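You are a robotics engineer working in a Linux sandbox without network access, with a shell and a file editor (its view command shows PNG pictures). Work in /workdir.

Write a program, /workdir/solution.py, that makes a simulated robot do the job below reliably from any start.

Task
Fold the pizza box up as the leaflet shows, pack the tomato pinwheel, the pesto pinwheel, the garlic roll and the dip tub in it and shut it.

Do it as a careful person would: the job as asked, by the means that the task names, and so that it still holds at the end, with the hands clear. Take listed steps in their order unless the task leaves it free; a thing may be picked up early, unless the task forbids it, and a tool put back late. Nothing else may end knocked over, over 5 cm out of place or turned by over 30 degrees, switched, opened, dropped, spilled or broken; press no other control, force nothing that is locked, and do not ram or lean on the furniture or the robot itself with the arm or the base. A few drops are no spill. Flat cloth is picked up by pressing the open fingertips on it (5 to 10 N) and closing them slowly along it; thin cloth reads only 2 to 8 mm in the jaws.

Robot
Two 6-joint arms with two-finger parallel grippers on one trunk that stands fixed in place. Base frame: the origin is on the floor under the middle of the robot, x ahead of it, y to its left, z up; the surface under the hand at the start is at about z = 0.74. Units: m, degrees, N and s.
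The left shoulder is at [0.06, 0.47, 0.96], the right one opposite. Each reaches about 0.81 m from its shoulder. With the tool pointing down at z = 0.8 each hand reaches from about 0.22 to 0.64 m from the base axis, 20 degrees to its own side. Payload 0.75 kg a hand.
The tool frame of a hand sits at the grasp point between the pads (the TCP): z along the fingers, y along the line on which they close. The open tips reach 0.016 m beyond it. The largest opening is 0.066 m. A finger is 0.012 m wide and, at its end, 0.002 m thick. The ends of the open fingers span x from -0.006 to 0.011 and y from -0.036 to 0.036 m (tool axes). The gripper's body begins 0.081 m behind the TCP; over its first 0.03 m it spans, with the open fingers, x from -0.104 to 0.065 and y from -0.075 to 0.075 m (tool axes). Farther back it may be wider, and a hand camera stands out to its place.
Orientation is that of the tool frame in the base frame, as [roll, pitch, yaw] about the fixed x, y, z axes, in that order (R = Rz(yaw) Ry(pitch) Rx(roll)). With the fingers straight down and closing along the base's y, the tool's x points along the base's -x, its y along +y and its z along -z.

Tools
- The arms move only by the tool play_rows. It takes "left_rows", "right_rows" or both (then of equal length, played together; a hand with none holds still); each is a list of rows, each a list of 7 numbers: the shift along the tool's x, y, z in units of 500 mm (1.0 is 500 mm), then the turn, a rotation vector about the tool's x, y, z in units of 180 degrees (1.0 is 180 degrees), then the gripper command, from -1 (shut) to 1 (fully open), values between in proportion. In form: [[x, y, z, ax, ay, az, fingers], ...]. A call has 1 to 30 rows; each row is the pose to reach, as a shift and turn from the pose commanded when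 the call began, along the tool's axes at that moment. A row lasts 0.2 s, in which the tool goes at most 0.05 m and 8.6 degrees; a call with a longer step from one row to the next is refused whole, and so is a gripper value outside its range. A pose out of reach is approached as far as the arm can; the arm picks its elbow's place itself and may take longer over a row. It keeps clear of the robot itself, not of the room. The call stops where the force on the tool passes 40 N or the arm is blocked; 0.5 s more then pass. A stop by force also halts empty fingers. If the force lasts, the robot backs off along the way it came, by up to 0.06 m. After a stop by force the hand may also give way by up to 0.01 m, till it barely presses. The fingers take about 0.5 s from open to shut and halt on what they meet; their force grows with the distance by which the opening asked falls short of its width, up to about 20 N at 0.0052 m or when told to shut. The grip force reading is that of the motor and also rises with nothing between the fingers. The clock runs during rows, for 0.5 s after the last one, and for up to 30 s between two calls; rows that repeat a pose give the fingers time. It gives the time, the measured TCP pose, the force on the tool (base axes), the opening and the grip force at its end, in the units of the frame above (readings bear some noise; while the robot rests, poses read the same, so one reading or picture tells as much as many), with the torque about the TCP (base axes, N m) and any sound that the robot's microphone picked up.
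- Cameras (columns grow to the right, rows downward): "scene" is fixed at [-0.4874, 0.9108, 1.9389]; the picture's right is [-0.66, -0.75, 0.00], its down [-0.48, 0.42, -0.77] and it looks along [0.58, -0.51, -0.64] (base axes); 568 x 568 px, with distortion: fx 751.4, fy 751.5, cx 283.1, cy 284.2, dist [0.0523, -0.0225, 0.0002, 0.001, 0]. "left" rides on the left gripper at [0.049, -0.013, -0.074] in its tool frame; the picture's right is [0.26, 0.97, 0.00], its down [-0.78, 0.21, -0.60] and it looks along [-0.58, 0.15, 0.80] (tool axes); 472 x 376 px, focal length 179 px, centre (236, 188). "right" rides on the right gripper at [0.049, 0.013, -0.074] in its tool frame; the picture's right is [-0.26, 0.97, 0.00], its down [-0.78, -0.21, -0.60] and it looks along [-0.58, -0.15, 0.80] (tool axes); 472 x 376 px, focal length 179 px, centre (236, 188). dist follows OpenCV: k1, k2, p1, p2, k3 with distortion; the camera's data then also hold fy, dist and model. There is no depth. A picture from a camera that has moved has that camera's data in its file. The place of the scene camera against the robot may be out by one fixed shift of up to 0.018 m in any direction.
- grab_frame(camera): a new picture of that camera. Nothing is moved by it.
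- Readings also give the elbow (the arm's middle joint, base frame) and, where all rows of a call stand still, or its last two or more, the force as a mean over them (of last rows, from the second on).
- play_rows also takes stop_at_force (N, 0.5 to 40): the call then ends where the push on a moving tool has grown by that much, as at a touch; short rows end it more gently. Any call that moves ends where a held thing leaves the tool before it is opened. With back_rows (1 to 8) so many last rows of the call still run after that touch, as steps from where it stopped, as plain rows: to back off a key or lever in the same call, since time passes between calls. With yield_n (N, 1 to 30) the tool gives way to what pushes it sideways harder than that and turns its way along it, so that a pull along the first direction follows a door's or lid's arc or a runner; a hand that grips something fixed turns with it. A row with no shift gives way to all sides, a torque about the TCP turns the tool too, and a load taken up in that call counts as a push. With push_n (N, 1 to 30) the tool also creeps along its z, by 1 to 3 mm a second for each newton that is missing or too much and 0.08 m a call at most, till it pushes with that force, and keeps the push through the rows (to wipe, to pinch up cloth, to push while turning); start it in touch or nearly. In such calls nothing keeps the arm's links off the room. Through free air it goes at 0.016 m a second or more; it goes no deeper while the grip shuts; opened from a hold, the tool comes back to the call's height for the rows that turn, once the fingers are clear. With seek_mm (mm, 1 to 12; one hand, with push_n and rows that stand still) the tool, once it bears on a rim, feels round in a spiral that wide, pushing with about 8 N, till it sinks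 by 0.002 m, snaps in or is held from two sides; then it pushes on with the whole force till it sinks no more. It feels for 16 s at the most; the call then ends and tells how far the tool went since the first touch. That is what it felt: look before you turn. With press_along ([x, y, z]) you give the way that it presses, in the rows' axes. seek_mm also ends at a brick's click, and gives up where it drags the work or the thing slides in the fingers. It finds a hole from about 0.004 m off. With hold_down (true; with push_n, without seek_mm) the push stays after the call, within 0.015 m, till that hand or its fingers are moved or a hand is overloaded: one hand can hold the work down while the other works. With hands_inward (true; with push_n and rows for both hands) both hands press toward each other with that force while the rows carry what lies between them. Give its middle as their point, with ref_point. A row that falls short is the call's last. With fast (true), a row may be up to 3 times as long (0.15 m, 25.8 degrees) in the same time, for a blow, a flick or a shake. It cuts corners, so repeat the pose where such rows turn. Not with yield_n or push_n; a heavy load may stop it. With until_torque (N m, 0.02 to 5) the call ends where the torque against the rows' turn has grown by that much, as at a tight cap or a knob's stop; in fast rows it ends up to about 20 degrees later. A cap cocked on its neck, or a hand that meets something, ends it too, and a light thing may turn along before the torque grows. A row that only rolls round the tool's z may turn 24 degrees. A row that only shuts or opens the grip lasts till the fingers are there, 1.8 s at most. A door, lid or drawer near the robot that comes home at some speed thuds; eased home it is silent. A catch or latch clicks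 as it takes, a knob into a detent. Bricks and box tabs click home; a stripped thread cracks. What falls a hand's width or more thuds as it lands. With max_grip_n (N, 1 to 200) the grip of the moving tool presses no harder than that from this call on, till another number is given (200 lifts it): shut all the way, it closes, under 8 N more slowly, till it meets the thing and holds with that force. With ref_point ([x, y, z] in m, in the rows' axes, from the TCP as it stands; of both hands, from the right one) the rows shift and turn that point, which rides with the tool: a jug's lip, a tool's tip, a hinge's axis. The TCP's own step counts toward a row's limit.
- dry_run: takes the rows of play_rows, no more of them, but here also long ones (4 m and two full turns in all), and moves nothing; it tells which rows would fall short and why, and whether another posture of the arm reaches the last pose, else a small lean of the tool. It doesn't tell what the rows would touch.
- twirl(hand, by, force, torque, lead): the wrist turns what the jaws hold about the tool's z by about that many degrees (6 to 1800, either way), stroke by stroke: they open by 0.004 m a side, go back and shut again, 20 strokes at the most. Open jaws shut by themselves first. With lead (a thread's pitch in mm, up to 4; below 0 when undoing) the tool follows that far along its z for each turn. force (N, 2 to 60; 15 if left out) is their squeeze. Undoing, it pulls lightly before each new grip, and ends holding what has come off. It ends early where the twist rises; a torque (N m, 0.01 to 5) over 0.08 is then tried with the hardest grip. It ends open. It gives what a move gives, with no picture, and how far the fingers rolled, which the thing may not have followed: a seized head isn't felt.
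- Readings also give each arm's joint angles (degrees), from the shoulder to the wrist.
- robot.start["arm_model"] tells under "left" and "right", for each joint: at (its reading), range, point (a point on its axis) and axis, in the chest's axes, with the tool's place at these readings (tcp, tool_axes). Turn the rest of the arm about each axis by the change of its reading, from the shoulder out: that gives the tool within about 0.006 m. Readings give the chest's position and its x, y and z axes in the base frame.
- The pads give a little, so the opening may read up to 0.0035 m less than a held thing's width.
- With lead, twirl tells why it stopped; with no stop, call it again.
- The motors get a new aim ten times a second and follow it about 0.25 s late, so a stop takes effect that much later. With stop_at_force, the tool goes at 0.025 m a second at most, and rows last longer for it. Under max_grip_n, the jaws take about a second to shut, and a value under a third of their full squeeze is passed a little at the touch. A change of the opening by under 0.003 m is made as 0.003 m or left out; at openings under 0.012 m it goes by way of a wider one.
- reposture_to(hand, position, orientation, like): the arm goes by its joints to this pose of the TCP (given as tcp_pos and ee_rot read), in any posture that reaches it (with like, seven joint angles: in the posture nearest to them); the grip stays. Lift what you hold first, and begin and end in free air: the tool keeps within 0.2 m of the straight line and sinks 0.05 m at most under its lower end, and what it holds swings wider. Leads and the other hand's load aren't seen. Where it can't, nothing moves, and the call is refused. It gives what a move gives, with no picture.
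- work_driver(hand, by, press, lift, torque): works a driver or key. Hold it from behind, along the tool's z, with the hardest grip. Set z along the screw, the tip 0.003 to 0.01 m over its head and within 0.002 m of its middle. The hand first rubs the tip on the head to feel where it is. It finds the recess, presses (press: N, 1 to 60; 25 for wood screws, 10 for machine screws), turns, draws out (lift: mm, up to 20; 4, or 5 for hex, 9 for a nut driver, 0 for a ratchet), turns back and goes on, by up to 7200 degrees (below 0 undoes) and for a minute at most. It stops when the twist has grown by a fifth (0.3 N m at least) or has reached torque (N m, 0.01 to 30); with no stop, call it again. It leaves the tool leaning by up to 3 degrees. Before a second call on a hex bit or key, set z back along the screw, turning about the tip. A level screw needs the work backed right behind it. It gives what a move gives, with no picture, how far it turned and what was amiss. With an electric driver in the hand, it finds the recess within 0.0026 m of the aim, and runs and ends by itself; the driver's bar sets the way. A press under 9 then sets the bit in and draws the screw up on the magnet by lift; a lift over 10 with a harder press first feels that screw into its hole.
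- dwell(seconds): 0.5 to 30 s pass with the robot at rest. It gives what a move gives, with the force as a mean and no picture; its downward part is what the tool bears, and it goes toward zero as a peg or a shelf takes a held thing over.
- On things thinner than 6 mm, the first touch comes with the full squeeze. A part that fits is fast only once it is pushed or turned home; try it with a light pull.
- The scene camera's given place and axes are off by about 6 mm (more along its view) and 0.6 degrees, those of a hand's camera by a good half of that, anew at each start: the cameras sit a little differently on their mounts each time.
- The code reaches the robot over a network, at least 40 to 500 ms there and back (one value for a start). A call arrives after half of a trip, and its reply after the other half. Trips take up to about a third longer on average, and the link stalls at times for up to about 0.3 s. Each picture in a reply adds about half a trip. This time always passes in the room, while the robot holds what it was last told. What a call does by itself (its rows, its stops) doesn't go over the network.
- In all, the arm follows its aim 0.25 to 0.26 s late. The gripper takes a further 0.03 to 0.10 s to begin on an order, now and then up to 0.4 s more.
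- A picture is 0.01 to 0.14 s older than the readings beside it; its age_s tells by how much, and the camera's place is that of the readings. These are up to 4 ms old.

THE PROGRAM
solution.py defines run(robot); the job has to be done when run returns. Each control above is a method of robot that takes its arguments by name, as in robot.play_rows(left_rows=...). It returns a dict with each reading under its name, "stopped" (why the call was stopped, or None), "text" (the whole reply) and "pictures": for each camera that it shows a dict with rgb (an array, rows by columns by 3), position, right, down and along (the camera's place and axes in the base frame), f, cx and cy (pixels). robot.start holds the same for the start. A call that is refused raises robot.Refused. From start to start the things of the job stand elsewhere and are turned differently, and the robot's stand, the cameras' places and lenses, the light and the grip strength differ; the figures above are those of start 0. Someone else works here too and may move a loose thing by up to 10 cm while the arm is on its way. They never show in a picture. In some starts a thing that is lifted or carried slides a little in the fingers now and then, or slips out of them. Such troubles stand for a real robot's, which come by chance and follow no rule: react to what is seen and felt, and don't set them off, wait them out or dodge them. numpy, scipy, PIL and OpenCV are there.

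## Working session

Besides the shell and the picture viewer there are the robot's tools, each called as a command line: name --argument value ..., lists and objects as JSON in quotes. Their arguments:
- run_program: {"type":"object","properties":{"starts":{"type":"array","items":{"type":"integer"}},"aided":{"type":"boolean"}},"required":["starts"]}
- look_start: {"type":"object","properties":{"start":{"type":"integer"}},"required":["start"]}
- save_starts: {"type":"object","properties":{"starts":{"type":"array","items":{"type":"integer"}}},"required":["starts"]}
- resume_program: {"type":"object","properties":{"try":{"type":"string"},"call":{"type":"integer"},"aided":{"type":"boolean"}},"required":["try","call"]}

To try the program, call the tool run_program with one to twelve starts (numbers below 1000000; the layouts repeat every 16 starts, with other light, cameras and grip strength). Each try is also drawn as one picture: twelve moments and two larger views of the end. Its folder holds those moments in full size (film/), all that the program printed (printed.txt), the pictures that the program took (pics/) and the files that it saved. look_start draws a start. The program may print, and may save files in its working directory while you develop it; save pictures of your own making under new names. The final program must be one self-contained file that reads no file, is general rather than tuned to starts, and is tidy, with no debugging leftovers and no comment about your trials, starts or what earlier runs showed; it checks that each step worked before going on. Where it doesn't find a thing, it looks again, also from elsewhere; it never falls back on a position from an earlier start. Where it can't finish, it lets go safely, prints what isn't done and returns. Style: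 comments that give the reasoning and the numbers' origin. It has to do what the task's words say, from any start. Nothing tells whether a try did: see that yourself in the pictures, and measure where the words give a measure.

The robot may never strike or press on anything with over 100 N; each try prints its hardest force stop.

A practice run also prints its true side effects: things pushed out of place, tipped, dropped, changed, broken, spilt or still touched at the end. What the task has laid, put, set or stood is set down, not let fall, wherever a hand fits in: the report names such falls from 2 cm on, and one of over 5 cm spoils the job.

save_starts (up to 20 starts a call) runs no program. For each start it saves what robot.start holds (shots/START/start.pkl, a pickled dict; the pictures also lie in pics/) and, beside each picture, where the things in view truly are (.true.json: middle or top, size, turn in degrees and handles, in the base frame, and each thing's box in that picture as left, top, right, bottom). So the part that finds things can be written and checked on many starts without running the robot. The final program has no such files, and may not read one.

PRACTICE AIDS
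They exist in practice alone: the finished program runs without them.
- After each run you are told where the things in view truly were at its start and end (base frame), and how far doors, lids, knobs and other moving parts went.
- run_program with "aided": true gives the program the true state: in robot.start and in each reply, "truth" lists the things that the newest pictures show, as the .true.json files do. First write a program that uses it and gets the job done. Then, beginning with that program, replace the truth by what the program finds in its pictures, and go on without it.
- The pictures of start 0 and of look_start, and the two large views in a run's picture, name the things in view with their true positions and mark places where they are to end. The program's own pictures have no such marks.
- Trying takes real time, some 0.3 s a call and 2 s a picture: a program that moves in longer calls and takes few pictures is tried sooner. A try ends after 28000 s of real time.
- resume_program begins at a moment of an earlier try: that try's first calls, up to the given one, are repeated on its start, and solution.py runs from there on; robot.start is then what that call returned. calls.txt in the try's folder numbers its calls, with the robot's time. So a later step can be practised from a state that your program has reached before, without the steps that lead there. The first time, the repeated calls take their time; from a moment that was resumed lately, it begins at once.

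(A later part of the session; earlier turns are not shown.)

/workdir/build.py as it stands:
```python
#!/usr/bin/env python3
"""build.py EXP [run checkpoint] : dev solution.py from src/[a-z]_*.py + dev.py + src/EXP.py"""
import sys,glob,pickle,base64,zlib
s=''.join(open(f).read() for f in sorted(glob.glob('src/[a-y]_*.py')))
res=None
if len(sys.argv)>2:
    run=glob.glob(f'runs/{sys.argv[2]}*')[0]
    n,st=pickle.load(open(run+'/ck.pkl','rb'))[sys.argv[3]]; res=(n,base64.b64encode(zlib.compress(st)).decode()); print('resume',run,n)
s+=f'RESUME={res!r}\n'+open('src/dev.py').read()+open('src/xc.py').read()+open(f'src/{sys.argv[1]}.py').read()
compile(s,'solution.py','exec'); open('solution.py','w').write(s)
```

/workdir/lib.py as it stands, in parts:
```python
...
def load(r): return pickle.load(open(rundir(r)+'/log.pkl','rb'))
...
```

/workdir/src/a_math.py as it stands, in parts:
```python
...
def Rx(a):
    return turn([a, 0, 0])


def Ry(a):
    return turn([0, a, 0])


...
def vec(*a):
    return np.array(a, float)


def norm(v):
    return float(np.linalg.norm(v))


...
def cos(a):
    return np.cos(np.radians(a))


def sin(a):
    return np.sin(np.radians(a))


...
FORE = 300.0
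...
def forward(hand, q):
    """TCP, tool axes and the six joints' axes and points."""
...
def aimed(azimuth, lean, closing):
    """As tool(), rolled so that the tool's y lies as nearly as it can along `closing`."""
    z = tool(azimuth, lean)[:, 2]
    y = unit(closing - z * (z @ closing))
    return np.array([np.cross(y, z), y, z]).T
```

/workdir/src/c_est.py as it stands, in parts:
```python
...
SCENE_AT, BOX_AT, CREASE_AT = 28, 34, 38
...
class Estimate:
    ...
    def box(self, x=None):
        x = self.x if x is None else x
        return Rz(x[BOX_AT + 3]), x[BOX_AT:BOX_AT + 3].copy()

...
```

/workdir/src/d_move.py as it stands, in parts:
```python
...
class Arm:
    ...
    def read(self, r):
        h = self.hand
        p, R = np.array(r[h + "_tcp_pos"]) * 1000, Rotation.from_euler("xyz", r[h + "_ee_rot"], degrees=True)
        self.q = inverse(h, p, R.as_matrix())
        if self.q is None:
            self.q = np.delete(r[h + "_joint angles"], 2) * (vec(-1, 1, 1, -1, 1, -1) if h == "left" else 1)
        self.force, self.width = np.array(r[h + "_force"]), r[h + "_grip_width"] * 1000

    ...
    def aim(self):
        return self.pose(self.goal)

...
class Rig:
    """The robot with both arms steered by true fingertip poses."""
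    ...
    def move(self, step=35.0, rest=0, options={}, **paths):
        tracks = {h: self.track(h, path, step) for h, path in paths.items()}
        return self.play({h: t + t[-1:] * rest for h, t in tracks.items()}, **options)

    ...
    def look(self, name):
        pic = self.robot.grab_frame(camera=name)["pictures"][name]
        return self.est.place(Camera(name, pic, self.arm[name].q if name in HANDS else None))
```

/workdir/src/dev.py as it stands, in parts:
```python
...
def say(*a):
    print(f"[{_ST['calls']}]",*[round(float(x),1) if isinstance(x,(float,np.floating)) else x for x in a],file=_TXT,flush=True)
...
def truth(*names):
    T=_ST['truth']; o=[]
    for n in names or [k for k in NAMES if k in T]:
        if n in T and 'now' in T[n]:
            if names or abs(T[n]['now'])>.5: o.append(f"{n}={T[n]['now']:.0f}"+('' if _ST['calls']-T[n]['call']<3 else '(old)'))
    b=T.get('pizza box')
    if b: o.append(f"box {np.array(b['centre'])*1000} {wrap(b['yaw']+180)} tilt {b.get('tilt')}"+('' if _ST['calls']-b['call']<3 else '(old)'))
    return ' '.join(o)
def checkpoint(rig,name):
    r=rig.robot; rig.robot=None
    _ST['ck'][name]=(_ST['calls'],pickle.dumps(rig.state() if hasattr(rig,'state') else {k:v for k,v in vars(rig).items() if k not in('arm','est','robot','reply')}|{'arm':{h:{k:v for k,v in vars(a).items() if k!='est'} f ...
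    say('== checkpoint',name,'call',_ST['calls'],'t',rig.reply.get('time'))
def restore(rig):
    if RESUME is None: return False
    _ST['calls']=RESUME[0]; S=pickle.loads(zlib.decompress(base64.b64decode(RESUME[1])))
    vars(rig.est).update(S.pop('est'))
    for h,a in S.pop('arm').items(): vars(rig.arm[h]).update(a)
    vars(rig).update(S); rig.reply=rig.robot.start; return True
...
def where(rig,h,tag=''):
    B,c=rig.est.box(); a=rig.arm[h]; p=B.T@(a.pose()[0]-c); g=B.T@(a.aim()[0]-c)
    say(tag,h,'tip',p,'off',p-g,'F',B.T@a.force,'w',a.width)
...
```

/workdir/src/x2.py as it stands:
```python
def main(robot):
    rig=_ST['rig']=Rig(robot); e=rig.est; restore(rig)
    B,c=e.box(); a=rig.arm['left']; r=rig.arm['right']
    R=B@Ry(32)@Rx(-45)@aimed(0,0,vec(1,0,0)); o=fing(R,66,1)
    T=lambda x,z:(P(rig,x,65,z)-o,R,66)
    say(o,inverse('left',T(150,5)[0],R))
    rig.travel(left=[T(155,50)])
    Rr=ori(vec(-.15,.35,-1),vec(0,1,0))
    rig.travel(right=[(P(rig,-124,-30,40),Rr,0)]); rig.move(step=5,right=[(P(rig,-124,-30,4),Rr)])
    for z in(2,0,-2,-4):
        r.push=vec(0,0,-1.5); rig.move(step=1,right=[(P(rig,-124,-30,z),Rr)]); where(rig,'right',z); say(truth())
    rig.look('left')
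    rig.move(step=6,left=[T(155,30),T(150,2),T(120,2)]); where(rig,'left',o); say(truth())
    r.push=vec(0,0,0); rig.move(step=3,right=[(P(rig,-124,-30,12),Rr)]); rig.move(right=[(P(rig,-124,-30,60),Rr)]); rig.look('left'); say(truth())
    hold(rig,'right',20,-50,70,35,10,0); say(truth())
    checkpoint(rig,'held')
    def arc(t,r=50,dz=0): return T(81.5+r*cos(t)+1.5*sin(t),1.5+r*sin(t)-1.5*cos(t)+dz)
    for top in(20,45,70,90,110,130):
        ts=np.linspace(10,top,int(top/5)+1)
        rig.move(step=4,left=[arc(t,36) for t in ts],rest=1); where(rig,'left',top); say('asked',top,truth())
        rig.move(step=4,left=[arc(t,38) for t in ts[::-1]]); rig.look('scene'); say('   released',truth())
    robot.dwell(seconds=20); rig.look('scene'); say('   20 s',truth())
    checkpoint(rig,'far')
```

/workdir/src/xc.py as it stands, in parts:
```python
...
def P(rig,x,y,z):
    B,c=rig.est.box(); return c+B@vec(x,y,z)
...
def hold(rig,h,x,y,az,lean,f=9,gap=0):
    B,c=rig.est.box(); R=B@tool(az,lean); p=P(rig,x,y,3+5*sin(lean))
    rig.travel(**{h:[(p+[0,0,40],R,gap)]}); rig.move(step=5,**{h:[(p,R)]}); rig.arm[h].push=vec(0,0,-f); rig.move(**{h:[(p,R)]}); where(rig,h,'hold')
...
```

View /workdir/v/a.png

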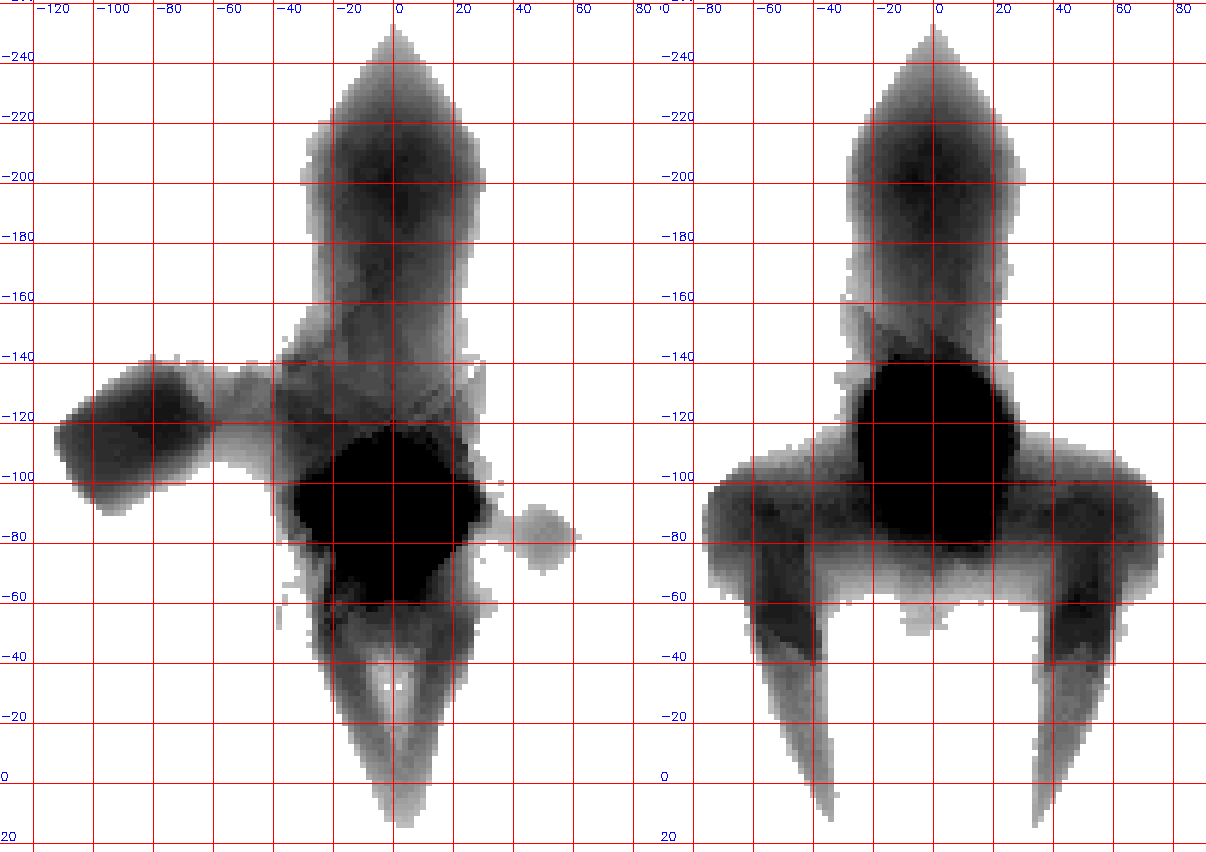

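```bash
cd /workdir && python3 - <<'EOF'
s=open('src/a_math.py').read()
s+='''def balls(hand, q, gap):
    """The arm from the elbow on as spheres (x, y, z, radius); the first ten are the fingers."""
    p, R, _, at = forward(hand, q)
    lens = 13 if hand == "right" else -13
    local = [(x, s * (gap / 2 + y), z, r) for x, y, z, r in
             ((2.5, 2, 12, 5), (2, 5, 0, 9), (1, 9, -15, 13), (0, 12, -32, 18), (0, 15, -55, 24)) for s in (1, -1)]
    local += [(0, y, -91, 25) for y in (-56, -28, 0, 28, 56)]
    local += [(50, lens, -82, 13), (-50, 0, -125, 16), (-88, 0, -116, 30), (-6, 0, -128, 32), (0, 0, -165, 28)]
    local = np.array(local, float)
    fore = [np.r_[at[3] + (at[2] - at[3]) * k / FORE, r] for k, r in ((0, 32), (50, 42), (95, 42), (150, 30), (210, 30))]
    return np.r_[np.c_[local[:, :3] @ R.T + p, local[:, 3]], fore]


def apart(a, b):
    return float((np.linalg.norm(a[:, None, :3] - b[:, :3], axis=2) - a[:, None, 3] - b[:, 3]).min())


'''
open('src/a_math.py','w').write(s)
s=open('src/xc.py').read()
s+='''def clr(rig): return apart(*[balls(h,a.q,a.gap) for h,a in rig.arm.items()])
'''
open('src/xc.py','w').write(s)
s=open('src/x2.py').read()
s=s.replace("P(rig,x,65,z)","P(rig,x,45,z)").replace("hold(rig,'right',20,-50,70,35,10,0)","hold(rig,'right',40,-5,70,45,20,0)").replace("arc(t,38) for t in ts[::-1]","arc(t,30) for t in ts[::-1]").replace("arc(t,36) for t in ts]","arc(t,32) for t in ts]").replace("say('asked',top,truth())","say('asked',top,truth(),clr(rig))")
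s=s.replace("T(120,2)","T(112,2)").replace("(20,45,70,90,110,130)","(30,50,70,90,110,130)")
open('src/x2.py','w').write(s)
EOF
./build.py x2 011 dragged
```

```text
resume runs/011_start13 40
```

resume_program --try "runs/011_start13" --call 40 --aided true

```text
start 13: the program ran to its end; ended at 92 s after 8 calls; force stops 0; side effects: pizza box right side is still touched; picture: runs/014_start13/film.png
truly, at the start (base frame, m): pizza box middle [0.416, -0.017, 0.741], turned -172.0 degrees; tomato pinwheel middle [0.354, 0.251, 0.764], turned -53.0 degrees; pizza box inside top [0.416, -0.019, 0.743], turned -172.0 degrees; pesto pinwheel middle [0.406, 0.321, 0.764], turned 77.0 degrees; garlic roll middle [0.473, 0.264, 0.767], turned -83.0 degrees; dip tub middle [0.523, 0.335, 0.767], turned -83.0 degrees; serving board middle [0.437, 0.293, 0.746], turned -83.0 degrees; pizza box right side middle [0.31, -0.032, 0.741], turned to 0.0 degrees (shut 90.0, open 0.0); pizza box right front ear middle [0.294, 0.079, 0.741], turned to -0.0 degrees (shut 90.0, open 0.0); pizza box right back ear middle [0.327, -0.142, 0.741], turned to 0.0 degrees (shut 90.0, open 0.0); pizza box front wall middle [0.399, 0.094, 0.741], turned to -0.0 degrees (shut 90.0, open 0.0); pizza box back wall middle [0.432, -0.127, 0.741], turned to -0.0 degrees (shut 90.0, open 0.0); pizza box wall top middle [0.395, 0.122, 0.741], turned to -0.0 degrees (shut 90.0, open 0.0); pizza box inner wall middle [0.391, 0.149, 0.741], turned to 0.0 degrees (shut 90.0, open 0.0); pizza box right lid wing middle [0.353, -0.25, 0.741], turned to 0.0 degrees (shut 90.0, open 0.0); pizza box left side middle [0.521, -0.001, 0.741], turned to 0.0 degrees (shut 90.0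, open 0.0)
truly, at the end (base frame, m): pizza box middle [0.364, -0.012, 0.77], turned -178.0 degrees; tomato pinwheel middle [0.354, 0.251, 0.764], turned -53.0 degrees; pizza box inside top [0.363, -0.014, 0.771], turned -178.0 degrees; pesto pinwheel middle [0.406, 0.321, 0.764], turned 77.0 degrees; dip tub middle [0.523, 0.335, 0.767], turned -83.0 degrees; pizza box right side middle [0.262, -0.017, 0.739], turned to -2.2 degrees (shut 90.0, open 0.0); pizza box left side middle [0.466, -0.008, 0.8], turned to 0.1 degrees (shut 90.0, open 0.0); pizza box left front ear middle [0.461, 0.104, 0.799], turned to 0.0 degrees (shut 90.0, open 0.0); pizza box right back ear middle [0.266, -0.128, 0.74], turned to 0.0 degrees (shut 90.0, open 0.0); pizza box back wall middle [0.368, -0.124, 0.771], turned to -0.4 degrees (shut 90.0, open 0.0); pizza box right front ear middle [0.258, 0.096, 0.737], turned to 0.0 degrees (shut 90.0, open 0.0); pizza box front wall middle [0.359, 0.099, 0.768], turned to 0.0 degrees (shut 90.0, open 0.0); pizza box left back ear middle [0.47, -0.119, 0.802], turned to 0.0 degrees (shut 90.0, open 0.0); pizza box wall top middle [0.358, 0.128, 0.768], turned to -0.0 degrees (shut 90.0, open 0.0); pizza box inner wall middle [0.357, 0.156, 0.768], turned to -0.0 degrees (shut 90.0, open 0.0); pizza box right lid wing middle [0.28, -0.238, 0.745], turned to 0.2 degrees (shut 90.0, open 0.0)
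truly, parts that move: pizza box right side turns from 90 (shut) to 0 (open) degrees: 0 at the start, -2.2 to 0.1 on the way, -2.2 at the end; pizza box right front ear turns from 90 (shut) to 0 (open) degrees: -0 at the start, -0 to -0 on the way, 0 at the end; pizza box right back ear turns from 90 (shut) to 0 (open) degrees: 0 at the start, 0 to 0 on the way, 0 at the end; pizza box front wall turns from 90 (shut) to 0 (open) degrees: -0 at the start, -0 to -0 on the way, 0 at the end; pizza box back wall turns from 90 (shut) to 0 (open) degrees: -0 at the start, -0.4 to -0 on the way, -0.4 at the end; pizza box wall top turns from 90 (shut) to 0 (open) degrees: -0 at the start, -0 to -0 on the way, -0 at the end; pizza box inner wall turns from 90 (shut) to 0 (open) degrees: 0 at the start, 0 to 0 on the way, -0 at the end; pizza box right lid wing turns from 90 (shut) to 0 (open) degrees: 0 at the start, 0 to 0.2 on the way, 0.2 at the end
CRASH  k / n)
              ~~~~~~~~~~~~~~^^^^^^^^^^^^^^^^^^^^^^^^^^^^^^^^^^^^^^^^^^^^^
  File "solution.py", line 483, in joints_for
    raise Trouble(f"the {self.hand} arm can't reach {np.round(p)} {q}")
<run_path>.Trouble: the left arm can't reach [492.  37. 765.] [-28.8  69.1  43.5 -56.2  74.1  65.2]
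```

```bash
cd /workdir && cat $(ls -d runs/* | tail -1)/log.txt
```

```text
[40] [ 28.    1.2 -17.5] [-30.   70.5  43.5 -56.8  72.4  65.7]
[44] 2 right tip [-126.   -29.5    2.3] off [-2.   0.5  0.3] F [-3.3 -4.   5.5] w 0.0
[44] near=-1 box [368. -12. 742.] 2.0 tilt 0
[45] 0 right tip [-125.8  -29.1    0.2] off [-1.8  0.9  0.2] F [-3.  -4.8  6.3] w 0.0
[45] near=-2 box [368. -12. 749.] 2.0 tilt 4
[46] -2 right tip [-125.7  -29.3   -1.5] off [-1.7  0.7  0.5] F [-4.2 -4.5  4.9] w 0.0
[46] near=-2 box [367. -12. 757.] 2.0 tilt 9
[47] -4 right tip [-125.4  -28.8   -4. ] off [-1.4  1.2 -0.1] F [-3.7 -3.7  5.6] w 0.0
[47] near=-2 box [364. -12. 769.] 2.0 tilt 16
[48] Traceback (most recent call last):
  File "solution.py", line 637, in run
    try: main(Spy(robot))
         ~~~~^^^^^^^^^^^^
  File "solution.py", line 699, in main
    rig.move(step=6,left=[T(155,30),T(150,2),T(112,2)]); where(rig,'left',o); say(truth())
    ~~~~~~~~^^^^^^^^^^^^^^^^^^^^^^^^^^^^^^^^^^^^^^^^^^^
  File "solution.py", line 564, in move
    tracks = {h: self.track(h, path, step) for h, path in paths.items()}
                 ~~~~~~~~~~^^^^^^^^^^^^^^^
  File "solution.py", line 554, in track
    rows += [(arm.joints_for(p0 + (p - p0) * k / n, R0 @ turn(w * k / n)), gap0 + (gap - gap0) * k / n)
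              ~~~~~~~~~~~~~~^^^^^^^^^^^^^^^^^^^^^^^^^^^^^^^^^^^^^^^^^^^^^
  File "solution.py", line 483, in joints_for
    raise Trouble(f"the {self.hand} arm can't reach {np.round(p)} {q}")
<run_path>.Trouble: the left arm can't reach [492.  37. 765.] [-28.8  69.1  43.5 -56.2  74.1  65.2]
```

```bash
cd /workdir && python3 -c "
import pickle
s=pickle.load(open('shots/13/start.pkl','rb'))
for j in s['arm_model']['right']['joints'] if 'joints' in s['arm_model']['right'] else s['arm_model']['right'].items(): print(j)
" | cut -c1-200; sed -i 's/Ry(32)@Rx(-45)/Ry(25)@Rx(-45)/; s/T(155,30),T(150,2)/T(150,30),T(140,2)/' src/x2.py; ./build.py x2 011 dragged
```

```text
('at', [62.39, 31.1, 0.0, 43.21, 0.02, 106.47, 62.25])
('range', [[-175.0, 175.0], [-104.0, 70.0], [0.0, 0.0], [2.0, 178.0], [-175.0, 175.0], [-105.0, 126.0], [-175.0, 175.0]])
('point', [[0.06, -0.47, -0.048], [0.06, -0.47, 0.0], [0.06, -0.47, 0.0], [0.1555, -0.2875, 0.2261], [0.2447, -0.1169, 0.2802], [0.2893, -0.0316, 0.3072], [0.2886, -0.0328, 0.2025]])
('axis', [[0.0, 0.0, 1.0], [-0.8861, 0.4634, 0.0], [0.0, 0.0, 0.0], [-0.8861, 0.4634, 0.0], [0.4462, 0.8531, 0.2704], [-0.8862, 0.4634, 0.0003], [-0.0065, -0.0119, -0.9999]])
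('slides', [False, False, False, False, False, False, False])
('tcp', [0.2881, -0.0339, 0.1075])
('tool_axes', [[-1.0, -0.0018, 0.0057], [-0.0018, 0.9999, -0.0119], [-0.0057, -0.0119, -0.9999]])
resume runs/011_start13 40
```

resume_program --try "runs/011_start13" --call 40 --aided true

```text
start 13: the program ran to its end; ended at 181 s after 35 calls; force stops 0; side effects: pizza box is still touched; picture: runs/015_start13/film.png
truly, at the start (base frame, m): pizza box middle [0.416, -0.017, 0.741], turned -172.0 degrees; tomato pinwheel middle [0.354, 0.251, 0.764], turned -53.0 degrees; pizza box inside top [0.416, -0.019, 0.743], turned -172.0 degrees; pesto pinwheel middle [0.406, 0.321, 0.764], turned 77.0 degrees; garlic roll middle [0.473, 0.264, 0.767], turned -83.0 degrees; dip tub middle [0.523, 0.335, 0.767], turned -83.0 degrees; serving board middle [0.437, 0.293, 0.746], turned -83.0 degrees; pizza box right side middle [0.31, -0.032, 0.741], turned to 0.0 degrees (shut 90.0, open 0.0); pizza box right front ear middle [0.294, 0.079, 0.741], turned to -0.0 degrees (shut 90.0, open 0.0); pizza box right back ear middle [0.327, -0.142, 0.741], turned to 0.0 degrees (shut 90.0, open 0.0); pizza box front wall middle [0.399, 0.094, 0.741], turned to -0.0 degrees (shut 90.0, open 0.0); pizza box back wall middle [0.432, -0.127, 0.741], turned to -0.0 degrees (shut 90.0, open 0.0); pizza box wall top middle [0.395, 0.122, 0.741], turned to -0.0 degrees (shut 90.0, open 0.0); pizza box inner wall middle [0.391, 0.149, 0.741], turned to 0.0 degrees (shut 90.0, open 0.0); pizza box right lid wing middle [0.353, -0.25, 0.741], turned to 0.0 degrees (shut 90.0, open 0.0); pizza box left side middle [0.521, -0.001, 0.741], turned to 0.0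 degrees (shut 90.0, open 0.0)
truly, at the end (base frame, m): pizza box middle [0.356, -0.014, 0.741], turned -176.0 degrees; tomato pinwheel middle [0.354, 0.251, 0.764], turned -53.0 degrees; pizza box inside top [0.357, -0.016, 0.743], turned -176.0 degrees; pesto pinwheel middle [0.406, 0.321, 0.764], turned 77.0 degrees; dip tub middle [0.523, 0.335, 0.767], turned -83.0 degrees; pizza box left side middle [0.457, -0.006, 0.758], turned to 41.2 degrees (shut 90.0, open 0.0); pizza box left front ear middle [0.448, 0.106, 0.758], turned to 0.0 degrees (shut 90.0, open 0.0); pizza box left back ear middle [0.465, -0.117, 0.758], turned to 0.8 degrees (shut 90.0, open 0.0); pizza box back wall middle [0.365, -0.125, 0.741], turned to 0.1 degrees (shut 90.0, open 0.0); pizza box front wall middle [0.348, 0.098, 0.742], turned to 0.0 degrees (shut 90.0, open 0.0); pizza box wall top middle [0.345, 0.126, 0.742], turned to -0.0 degrees (shut 90.0, open 0.0); pizza box right side middle [0.25, -0.022, 0.742], turned to 0.0 degrees (shut 90.0, open 0.0); pizza box inner wall middle [0.343, 0.154, 0.742], turned to -0.0 degrees (shut 90.0, open 0.0); pizza box right back ear middle [0.259, -0.133, 0.742], turned to 1.2 degrees (shut 90.0, open 0.0); pizza box right front ear middle [0.241, 0.09, 0.742], turned to 0.0 degrees (shut 90.0, open 0.0); pizza box lid middle [0.373, -0.231, 0.742], turned to -0.1 degrees (shut 90.0, open 0.0)
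truly, parts that move: pizza box right side turns from 90 (shut) to 0 (open) degrees: 0 at the start, -10.5 to 0.1 on the way, 0 at the end; pizza box right front ear turns from 90 (shut) to 0 (open) degrees: -0 at the start, -0 to -0 on the way, 0 at the end; pizza box right back ear turns from 90 (shut) to 0 (open) degrees: 0 at the start, 0 to 1.4 on the way, 1.2 at the end; pizza box front wall turns from 90 (shut) to 0 (open) degrees: -0 at the start, -0 to -0 on the way, 0 at the end; pizza box back wall turns from 90 (shut) to 0 (open) degrees: -0 at the start, -1.1 to 1.2 on the way, 0.1 at the end; pizza box wall top turns from 90 (shut) to 0 (open) degrees: -0 at the start, -0 to -0 on the way, -0 at the end; pizza box inner wall turns from 90 (shut) to 0 (open) degrees: 0 at the start, 0 to 0 on the way, -0 at the end; pizza box right lid wing turns from 90 (shut) to 0 (open) degrees: 0 at the start, 0 to 0.2 on the way, 0.2 at the end
```

```bash
cd /workdir && cat $(ls -d runs/* | tail -1)/log.txt
```

```text
[40] [ 29.9   1.3 -13.9] [-31.   65.8  52.4 -56.6  64.7  73.3]
[44] 2 right tip [-124.8  -29.3    2.6] off [-0.8  0.7  0.6] F [-2.2 -2.6  4.8] w 0.0
[44] box [368. -13. 742.] 3.0 tilt 0
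[45] 0 right tip [-125.2  -29.1    1.1] off [-1.2  0.9  1.1] F [-3.  -5.8  6.3] w 0.0
[45] near=-2 box [367. -13. 746.] 3.0 tilt 2
[46] -2 right tip [-125.   -29.4   -1.5] off [-1.   0.6  0.5] F [-3.6 -5.2  5.4] w 0.0
[46] near=-2 box [366. -13. 758.] 3.0 tilt 9
[47] -4 right tip [-124.7  -29.2   -4.2] off [-0.7  0.8 -0.3] F [-3.  -5.2  6.8] w 0.0
[47] near=-2 box [363. -13. 771.] 3.0 tilt 17
[49] [ 29.9   1.3 -13.9] left tip [83.5 45.2 18.6] off [1.4 0.2 2.7] F [ 9.5 -5.9 -3.9] w 66.1
[49] back=-1 near=-10 near back ear=1 box [365. -12. 759.] 3.0 tilt 9
[52] near=-1 near back ear=1 box [357. -12. 748.] 4.0 tilt 4
[55] hold right tip [42.2 -6.1  6.5] off [ 2.2 -1.1 -0.1] F [ 1.6  3.5 22.3] w 0.0
[55] far=19 far back ear=1 near back ear=1 box [357. -13. 741.] 4.0 tilt 0
[55] == checkpoint held call 55 t 107.0
[56] 30 left tip [83.1 47.6 27.7] off [ 3.   2.6 -2.5] F [13.1 -7.9 -7.9] w 66.1
[56] asked 30 far=21 far back ear=1 near back ear=1 box [357. -13. 741.] 4.0 tilt 0 64.2
[58]    released far=9 far back ear=1 near back ear=1 box [357. -13. 741.] 4.0 tilt 0
[59] 50 left tip [78.8 47.5 38.8] off [ 5.5  2.5 -0.2] F [14.1 -8.4 -6.7] w 66.1
[59] asked 50 far=33 far back ear=1 near back ear=1 box [357. -13. 741.] 4.0 tilt 0 67.3
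[61]    released far=14 far back ear=1 near back ear=1 box [357. -13. 741.] 4.0 tilt 0
[62] 70 left tip [69.5 47.4 45.3] off [5.6 2.4 0.3] F [13.4 -7.7 -6. ] w 66.1
[62] asked 70 far=48 far back ear=1 near back ear=1 box [357. -13. 741.] 4.0 tilt 0 68.4
[64]    released far=22 far back ear=1 near back ear=1 box [357. -14. 741.] 4.0 tilt 0
[65] 90 left tip [60.3 47.3 50.7] off [7.2 2.3 3.2] F [12.3 -6.5 -4.3] w 66.1
[65] asked 90 far=60 far back ear=1 near back ear=1 box [356. -14. 741.] 4.0 tilt 0 68.8
[67]    released far=29 far back ear=1 near back ear=1 box [356. -14. 741.] 4.0 tilt 0
[68] 110 left tip [52.  47.3 52.8] off [10.   2.3  6.8] F [13.4 -6.1 -3.1] w 66.1
[68] asked 110 far=71 far back ear=1 near back ear=1 box [356. -14. 741.] 4.0 tilt 0 69.0
[70]    released far=35 far back ear=1 near back ear=1 box [356. -14. 741.] 4.0 tilt 0
[71] 130 left tip [44.5 47.7 51.6] off [12.3  2.7 10.6] F [13.  -5.8 -1.2] w 66.1
[71] asked 130 far=82 far back ear=1 near back ear=1 box [356. -14. 741.] 4.0 tilt 0 69.4
[73]    released far=41 far back ear=1 near back ear=1 box [356. -14. 741.] 4.0 tilt 0
[75]    20 s far=41 far back ear=1 near back ear=1 box [356. -14. 741.] 4.0 tilt 0
[75] == checkpoint far call 75 t 160.0
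```

```bash
cd /workdir && cat > src/x2.py <<'EOF'
def main(robot):
    rig=_ST['rig']=Rig(robot); e=rig.est; restore(rig); a=rig.arm['left']; r=rig.arm['right']
    e.x[BOX_AT]-=11; e.x[BOX_AT+3]+=1; B,c=e.box()
    r.push=vec(0,0,0); rig.move(step=10,right=[(r.aim()[0]+[0,0,30],r.aim()[1])],left=[(P(rig,115,45,70),a.aim()[1])])
    hold(rig,'right',12,-15,70,45,20,0)
    R=B@Ry(25)@Rx(-40)@aimed(0,0,vec(1,0,0))
    T=lambda x,z:(P(rig,x,30,z),R,0)
    def arc(t,r=40): return T(81.5+r*cos(t)+3.5*sin(t),1.5+r*sin(t)-3.5*cos(t))
    rig.move(step=10,left=[T(135,70),T(135,20)])
    for top in(110,125,140,155,170,180):
        for t0,t1 in((30,top/2),(top/2,top)):
            a.push=B@vec(-sin(t1),0,cos(t1))*t1/14
            rig.move(step=6,left=[arc(t) for t in np.linspace(t0,t1,8)],rest=1)
        where(rig,'left',top); say('asked',top,truth(),clr(rig)); a.push=vec(0,0,0)
        rig.move(step=8,left=[arc(t) for t in np.linspace(top,30,12)]); rig.look('scene'); say('   released',truth())
    robot.dwell(seconds=30); rig.look('scene'); say('   30 s',truth())
    checkpoint(rig,'far')
EOF
./build.py x2 015 far
```

```text
resume runs/015_start13 75
```

resume_program --try "runs/015_start13" --call 75 --aided true

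```text
start 13: the program ran to its end; ended at 285 s after 31 calls; force stops 0; side effects: pizza box is still touched; picture: runs/016_start13/film.png
truly, at the start (base frame, m): pizza box middle [0.416, -0.017, 0.741], turned -172.0 degrees; tomato pinwheel middle [0.354, 0.251, 0.764], turned -53.0 degrees; pizza box inside top [0.416, -0.019, 0.743], turned -172.0 degrees; pesto pinwheel middle [0.406, 0.321, 0.764], turned 77.0 degrees; garlic roll middle [0.473, 0.264, 0.767], turned -83.0 degrees; dip tub middle [0.523, 0.335, 0.767], turned -83.0 degrees; serving board middle [0.437, 0.293, 0.746], turned -83.0 degrees; pizza box right side middle [0.31, -0.032, 0.741], turned to 0.0 degrees (shut 90.0, open 0.0); pizza box right front ear middle [0.294, 0.079, 0.741], turned to -0.0 degrees (shut 90.0, open 0.0); pizza box right back ear middle [0.327, -0.142, 0.741], turned to 0.0 degrees (shut 90.0, open 0.0); pizza box front wall middle [0.399, 0.094, 0.741], turned to -0.0 degrees (shut 90.0, open 0.0); pizza box back wall middle [0.432, -0.127, 0.741], turned to -0.0 degrees (shut 90.0, open 0.0); pizza box wall top middle [0.395, 0.122, 0.741], turned to -0.0 degrees (shut 90.0, open 0.0); pizza box inner wall middle [0.391, 0.149, 0.741], turned to 0.0 degrees (shut 90.0, open 0.0); pizza box right lid wing middle [0.353, -0.25, 0.741], turned to 0.0 degrees (shut 90.0, open 0.0); pizza box left side middle [0.521, -0.001, 0.741], turned to 0.0 degrees (shut 90.0, open 0.0)
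truly, at the end (base frame, m): pizza box middle [0.354, -0.019, 0.741], turned -176.0 degrees; tomato pinwheel middle [0.354, 0.251, 0.764], turned -53.0 degrees; pizza box inside top [0.355, -0.02, 0.743], turned -176.0 degrees; pesto pinwheel middle [0.406, 0.321, 0.764], turned 77.0 degrees; dip tub middle [0.523, 0.335, 0.767], turned -83.0 degrees; pizza box left side middle [0.438, -0.012, 0.767], turned to 85.2 degrees (shut 90.0, open 0.0); pizza box left front ear middle [0.435, 0.1, 0.766], turned to -11.4 degrees (shut 90.0, open 0.0); pizza box back wall middle [0.363, -0.13, 0.741], turned to 0.1 degrees (shut 90.0, open 0.0); pizza box right side middle [0.248, -0.027, 0.742], turned to 0.1 degrees (shut 90.0, open 0.0); pizza box left back ear middle [0.452, -0.122, 0.766], turned to -11.4 degrees (shut 90.0, open 0.0); pizza box front wall middle [0.346, 0.093, 0.742], turned to 0.0 degrees (shut 90.0, open 0.0); pizza box right back ear middle [0.257, -0.138, 0.742], turned to 1.0 degrees (shut 90.0, open 0.0); pizza box wall top middle [0.344, 0.121, 0.742], turned to -0.0 degrees (shut 90.0, open 0.0); pizza box right front ear middle [0.24, 0.085, 0.742], turned to 0.0 degrees (shut 90.0, open 0.0); pizza box inner wall middle [0.341, 0.149, 0.742], turned to -0.0 degrees (shut 90.0, open 0.0); pizza box lid middle [0.371, -0.236, 0.742], turned to -0.1 degrees (shut 90.0, open 0.0)
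truly, parts that move: pizza box right side turns from 90 (shut) to 0 (open) degrees: 0 at the start, -10.5 to 0.1 on the way, 0.1 at the end; pizza box right front ear turns from 90 (shut) to 0 (open) degrees: -0 at the start, -0 to -0 on the way, 0 at the end; pizza box right back ear turns from 90 (shut) to 0 (open) degrees: 0 at the start, 0 to 1.4 on the way, 1 at the end; pizza box front wall turns from 90 (shut) to 0 (open) degrees: -0 at the start, -0 to -0 on the way, 0 at the end; pizza box back wall turns from 90 (shut) to 0 (open) degrees: -0 at the start, -1.1 to 1.2 on the way, 0.1 at the end; pizza box wall top turns from 90 (shut) to 0 (open) degrees: -0 at the start, -0 to -0 on the way, -0 at the end; pizza box inner wall turns from 90 (shut) to 0 (open) degrees: 0 at the start, 0 to 0 on the way, -0 at the end; pizza box right lid wing turns from 90 (shut) to 0 (open) degrees: 0 at the start, 0 to 0.2 on the way, 0.2 at the end
```

```bash
cd /workdir && cat $(ls -d runs/* | tail -1)/log.txt
```

```text
[79] hold right tip [ 11.6 -13.8   6.3] off [-0.4  1.2 -0.3] F [ 2.2  9.1 20.3] w 0.0
[82] 110 left tip [55.2 29.4 39.2] off [-15.9  -0.6  -1.1] F [11.3 -7.5 -2.5] w 0.0
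[82] asked 110 far=128 far back ear=1 near back ear=1 box [355. -17. 741.] 4.0 tilt 0 66.7
[84]    released far=64 far back ear=1 near back ear=1 box [355. -17. 741.] 4.0 tilt 0
[86] 125 left tip [50.7 32.6 34.8] off [-10.7   2.6  -1.5] F [15.3 -7.2 -1. ] w 0.0
[86] asked 125 far=136 far front ear=-3 far back ear=-3 near back ear=1 box [355. -17. 741.] 4.0 tilt 0 66.0
[88]    released far=72 far front ear=-1 far back ear=-1 near back ear=1 box [355. -17. 741.] 4.0 tilt 0
[90] 140 left tip [51.3 35.1 30.1] off [-1.8  5.1  0.2] F [16.4 -5.8 -0.5] w 0.0
[90] asked 140 far=140 far front ear=-9 far back ear=-9 near back ear=1 box [355. -17. 741.] 4.0 tilt 0 66.8
[92]    released far=78 near back ear=1 box [355. -17. 741.] 4.0 tilt 0
[94] 155 left tip [54.4 36.9 23.9] off [7.7 6.9 2.3] F [12.2  2.4 16.2] w 0.0
[94] asked 155 far=144 far front ear=-20 far back ear=-20 near back ear=1 box [354. -18. 741.] 5.0 tilt 0 68.2
[96]    released far=81 far front ear=-8 far back ear=-8 near back ear=1 box [354. -18. 741.] 5.0 tilt 0
[98] 170 left tip [58.3 38.6 19.5] off [15.6  8.6  7.6] F [ 9.6  6.8 21.8] w 0.0
[98] asked 170 far=147 far front ear=-28 far back ear=-28 near back ear=1 box [354. -18. 741.] 5.0 tilt 0 70.9
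[100]    released far=84 far front ear=-11 far back ear=-11 near back ear=1 box [354. -18. 741.] 5.0 tilt 0
[102] 180 left tip [63.8 37.7 16.7] off [22.3  7.7 11.7] F [ 6.2  8.5 25.4] w 0.0
[102] asked 180 far=146 far front ear=-27 far back ear=-27 near back ear=1 box [354. -18. 741.] 5.0 tilt 0 72.7
[104]    released far=85 far front ear=-11 far back ear=-11 near back ear=1 box [354. -18. 741.] 5.0 tilt 0
[106]    30 s far=85 far front ear=-11 far back ear=-11 near back ear=1 box [354. -19. 741.] 4.0 tilt 0
[106] == checkpoint far call 106 t 254.3
```

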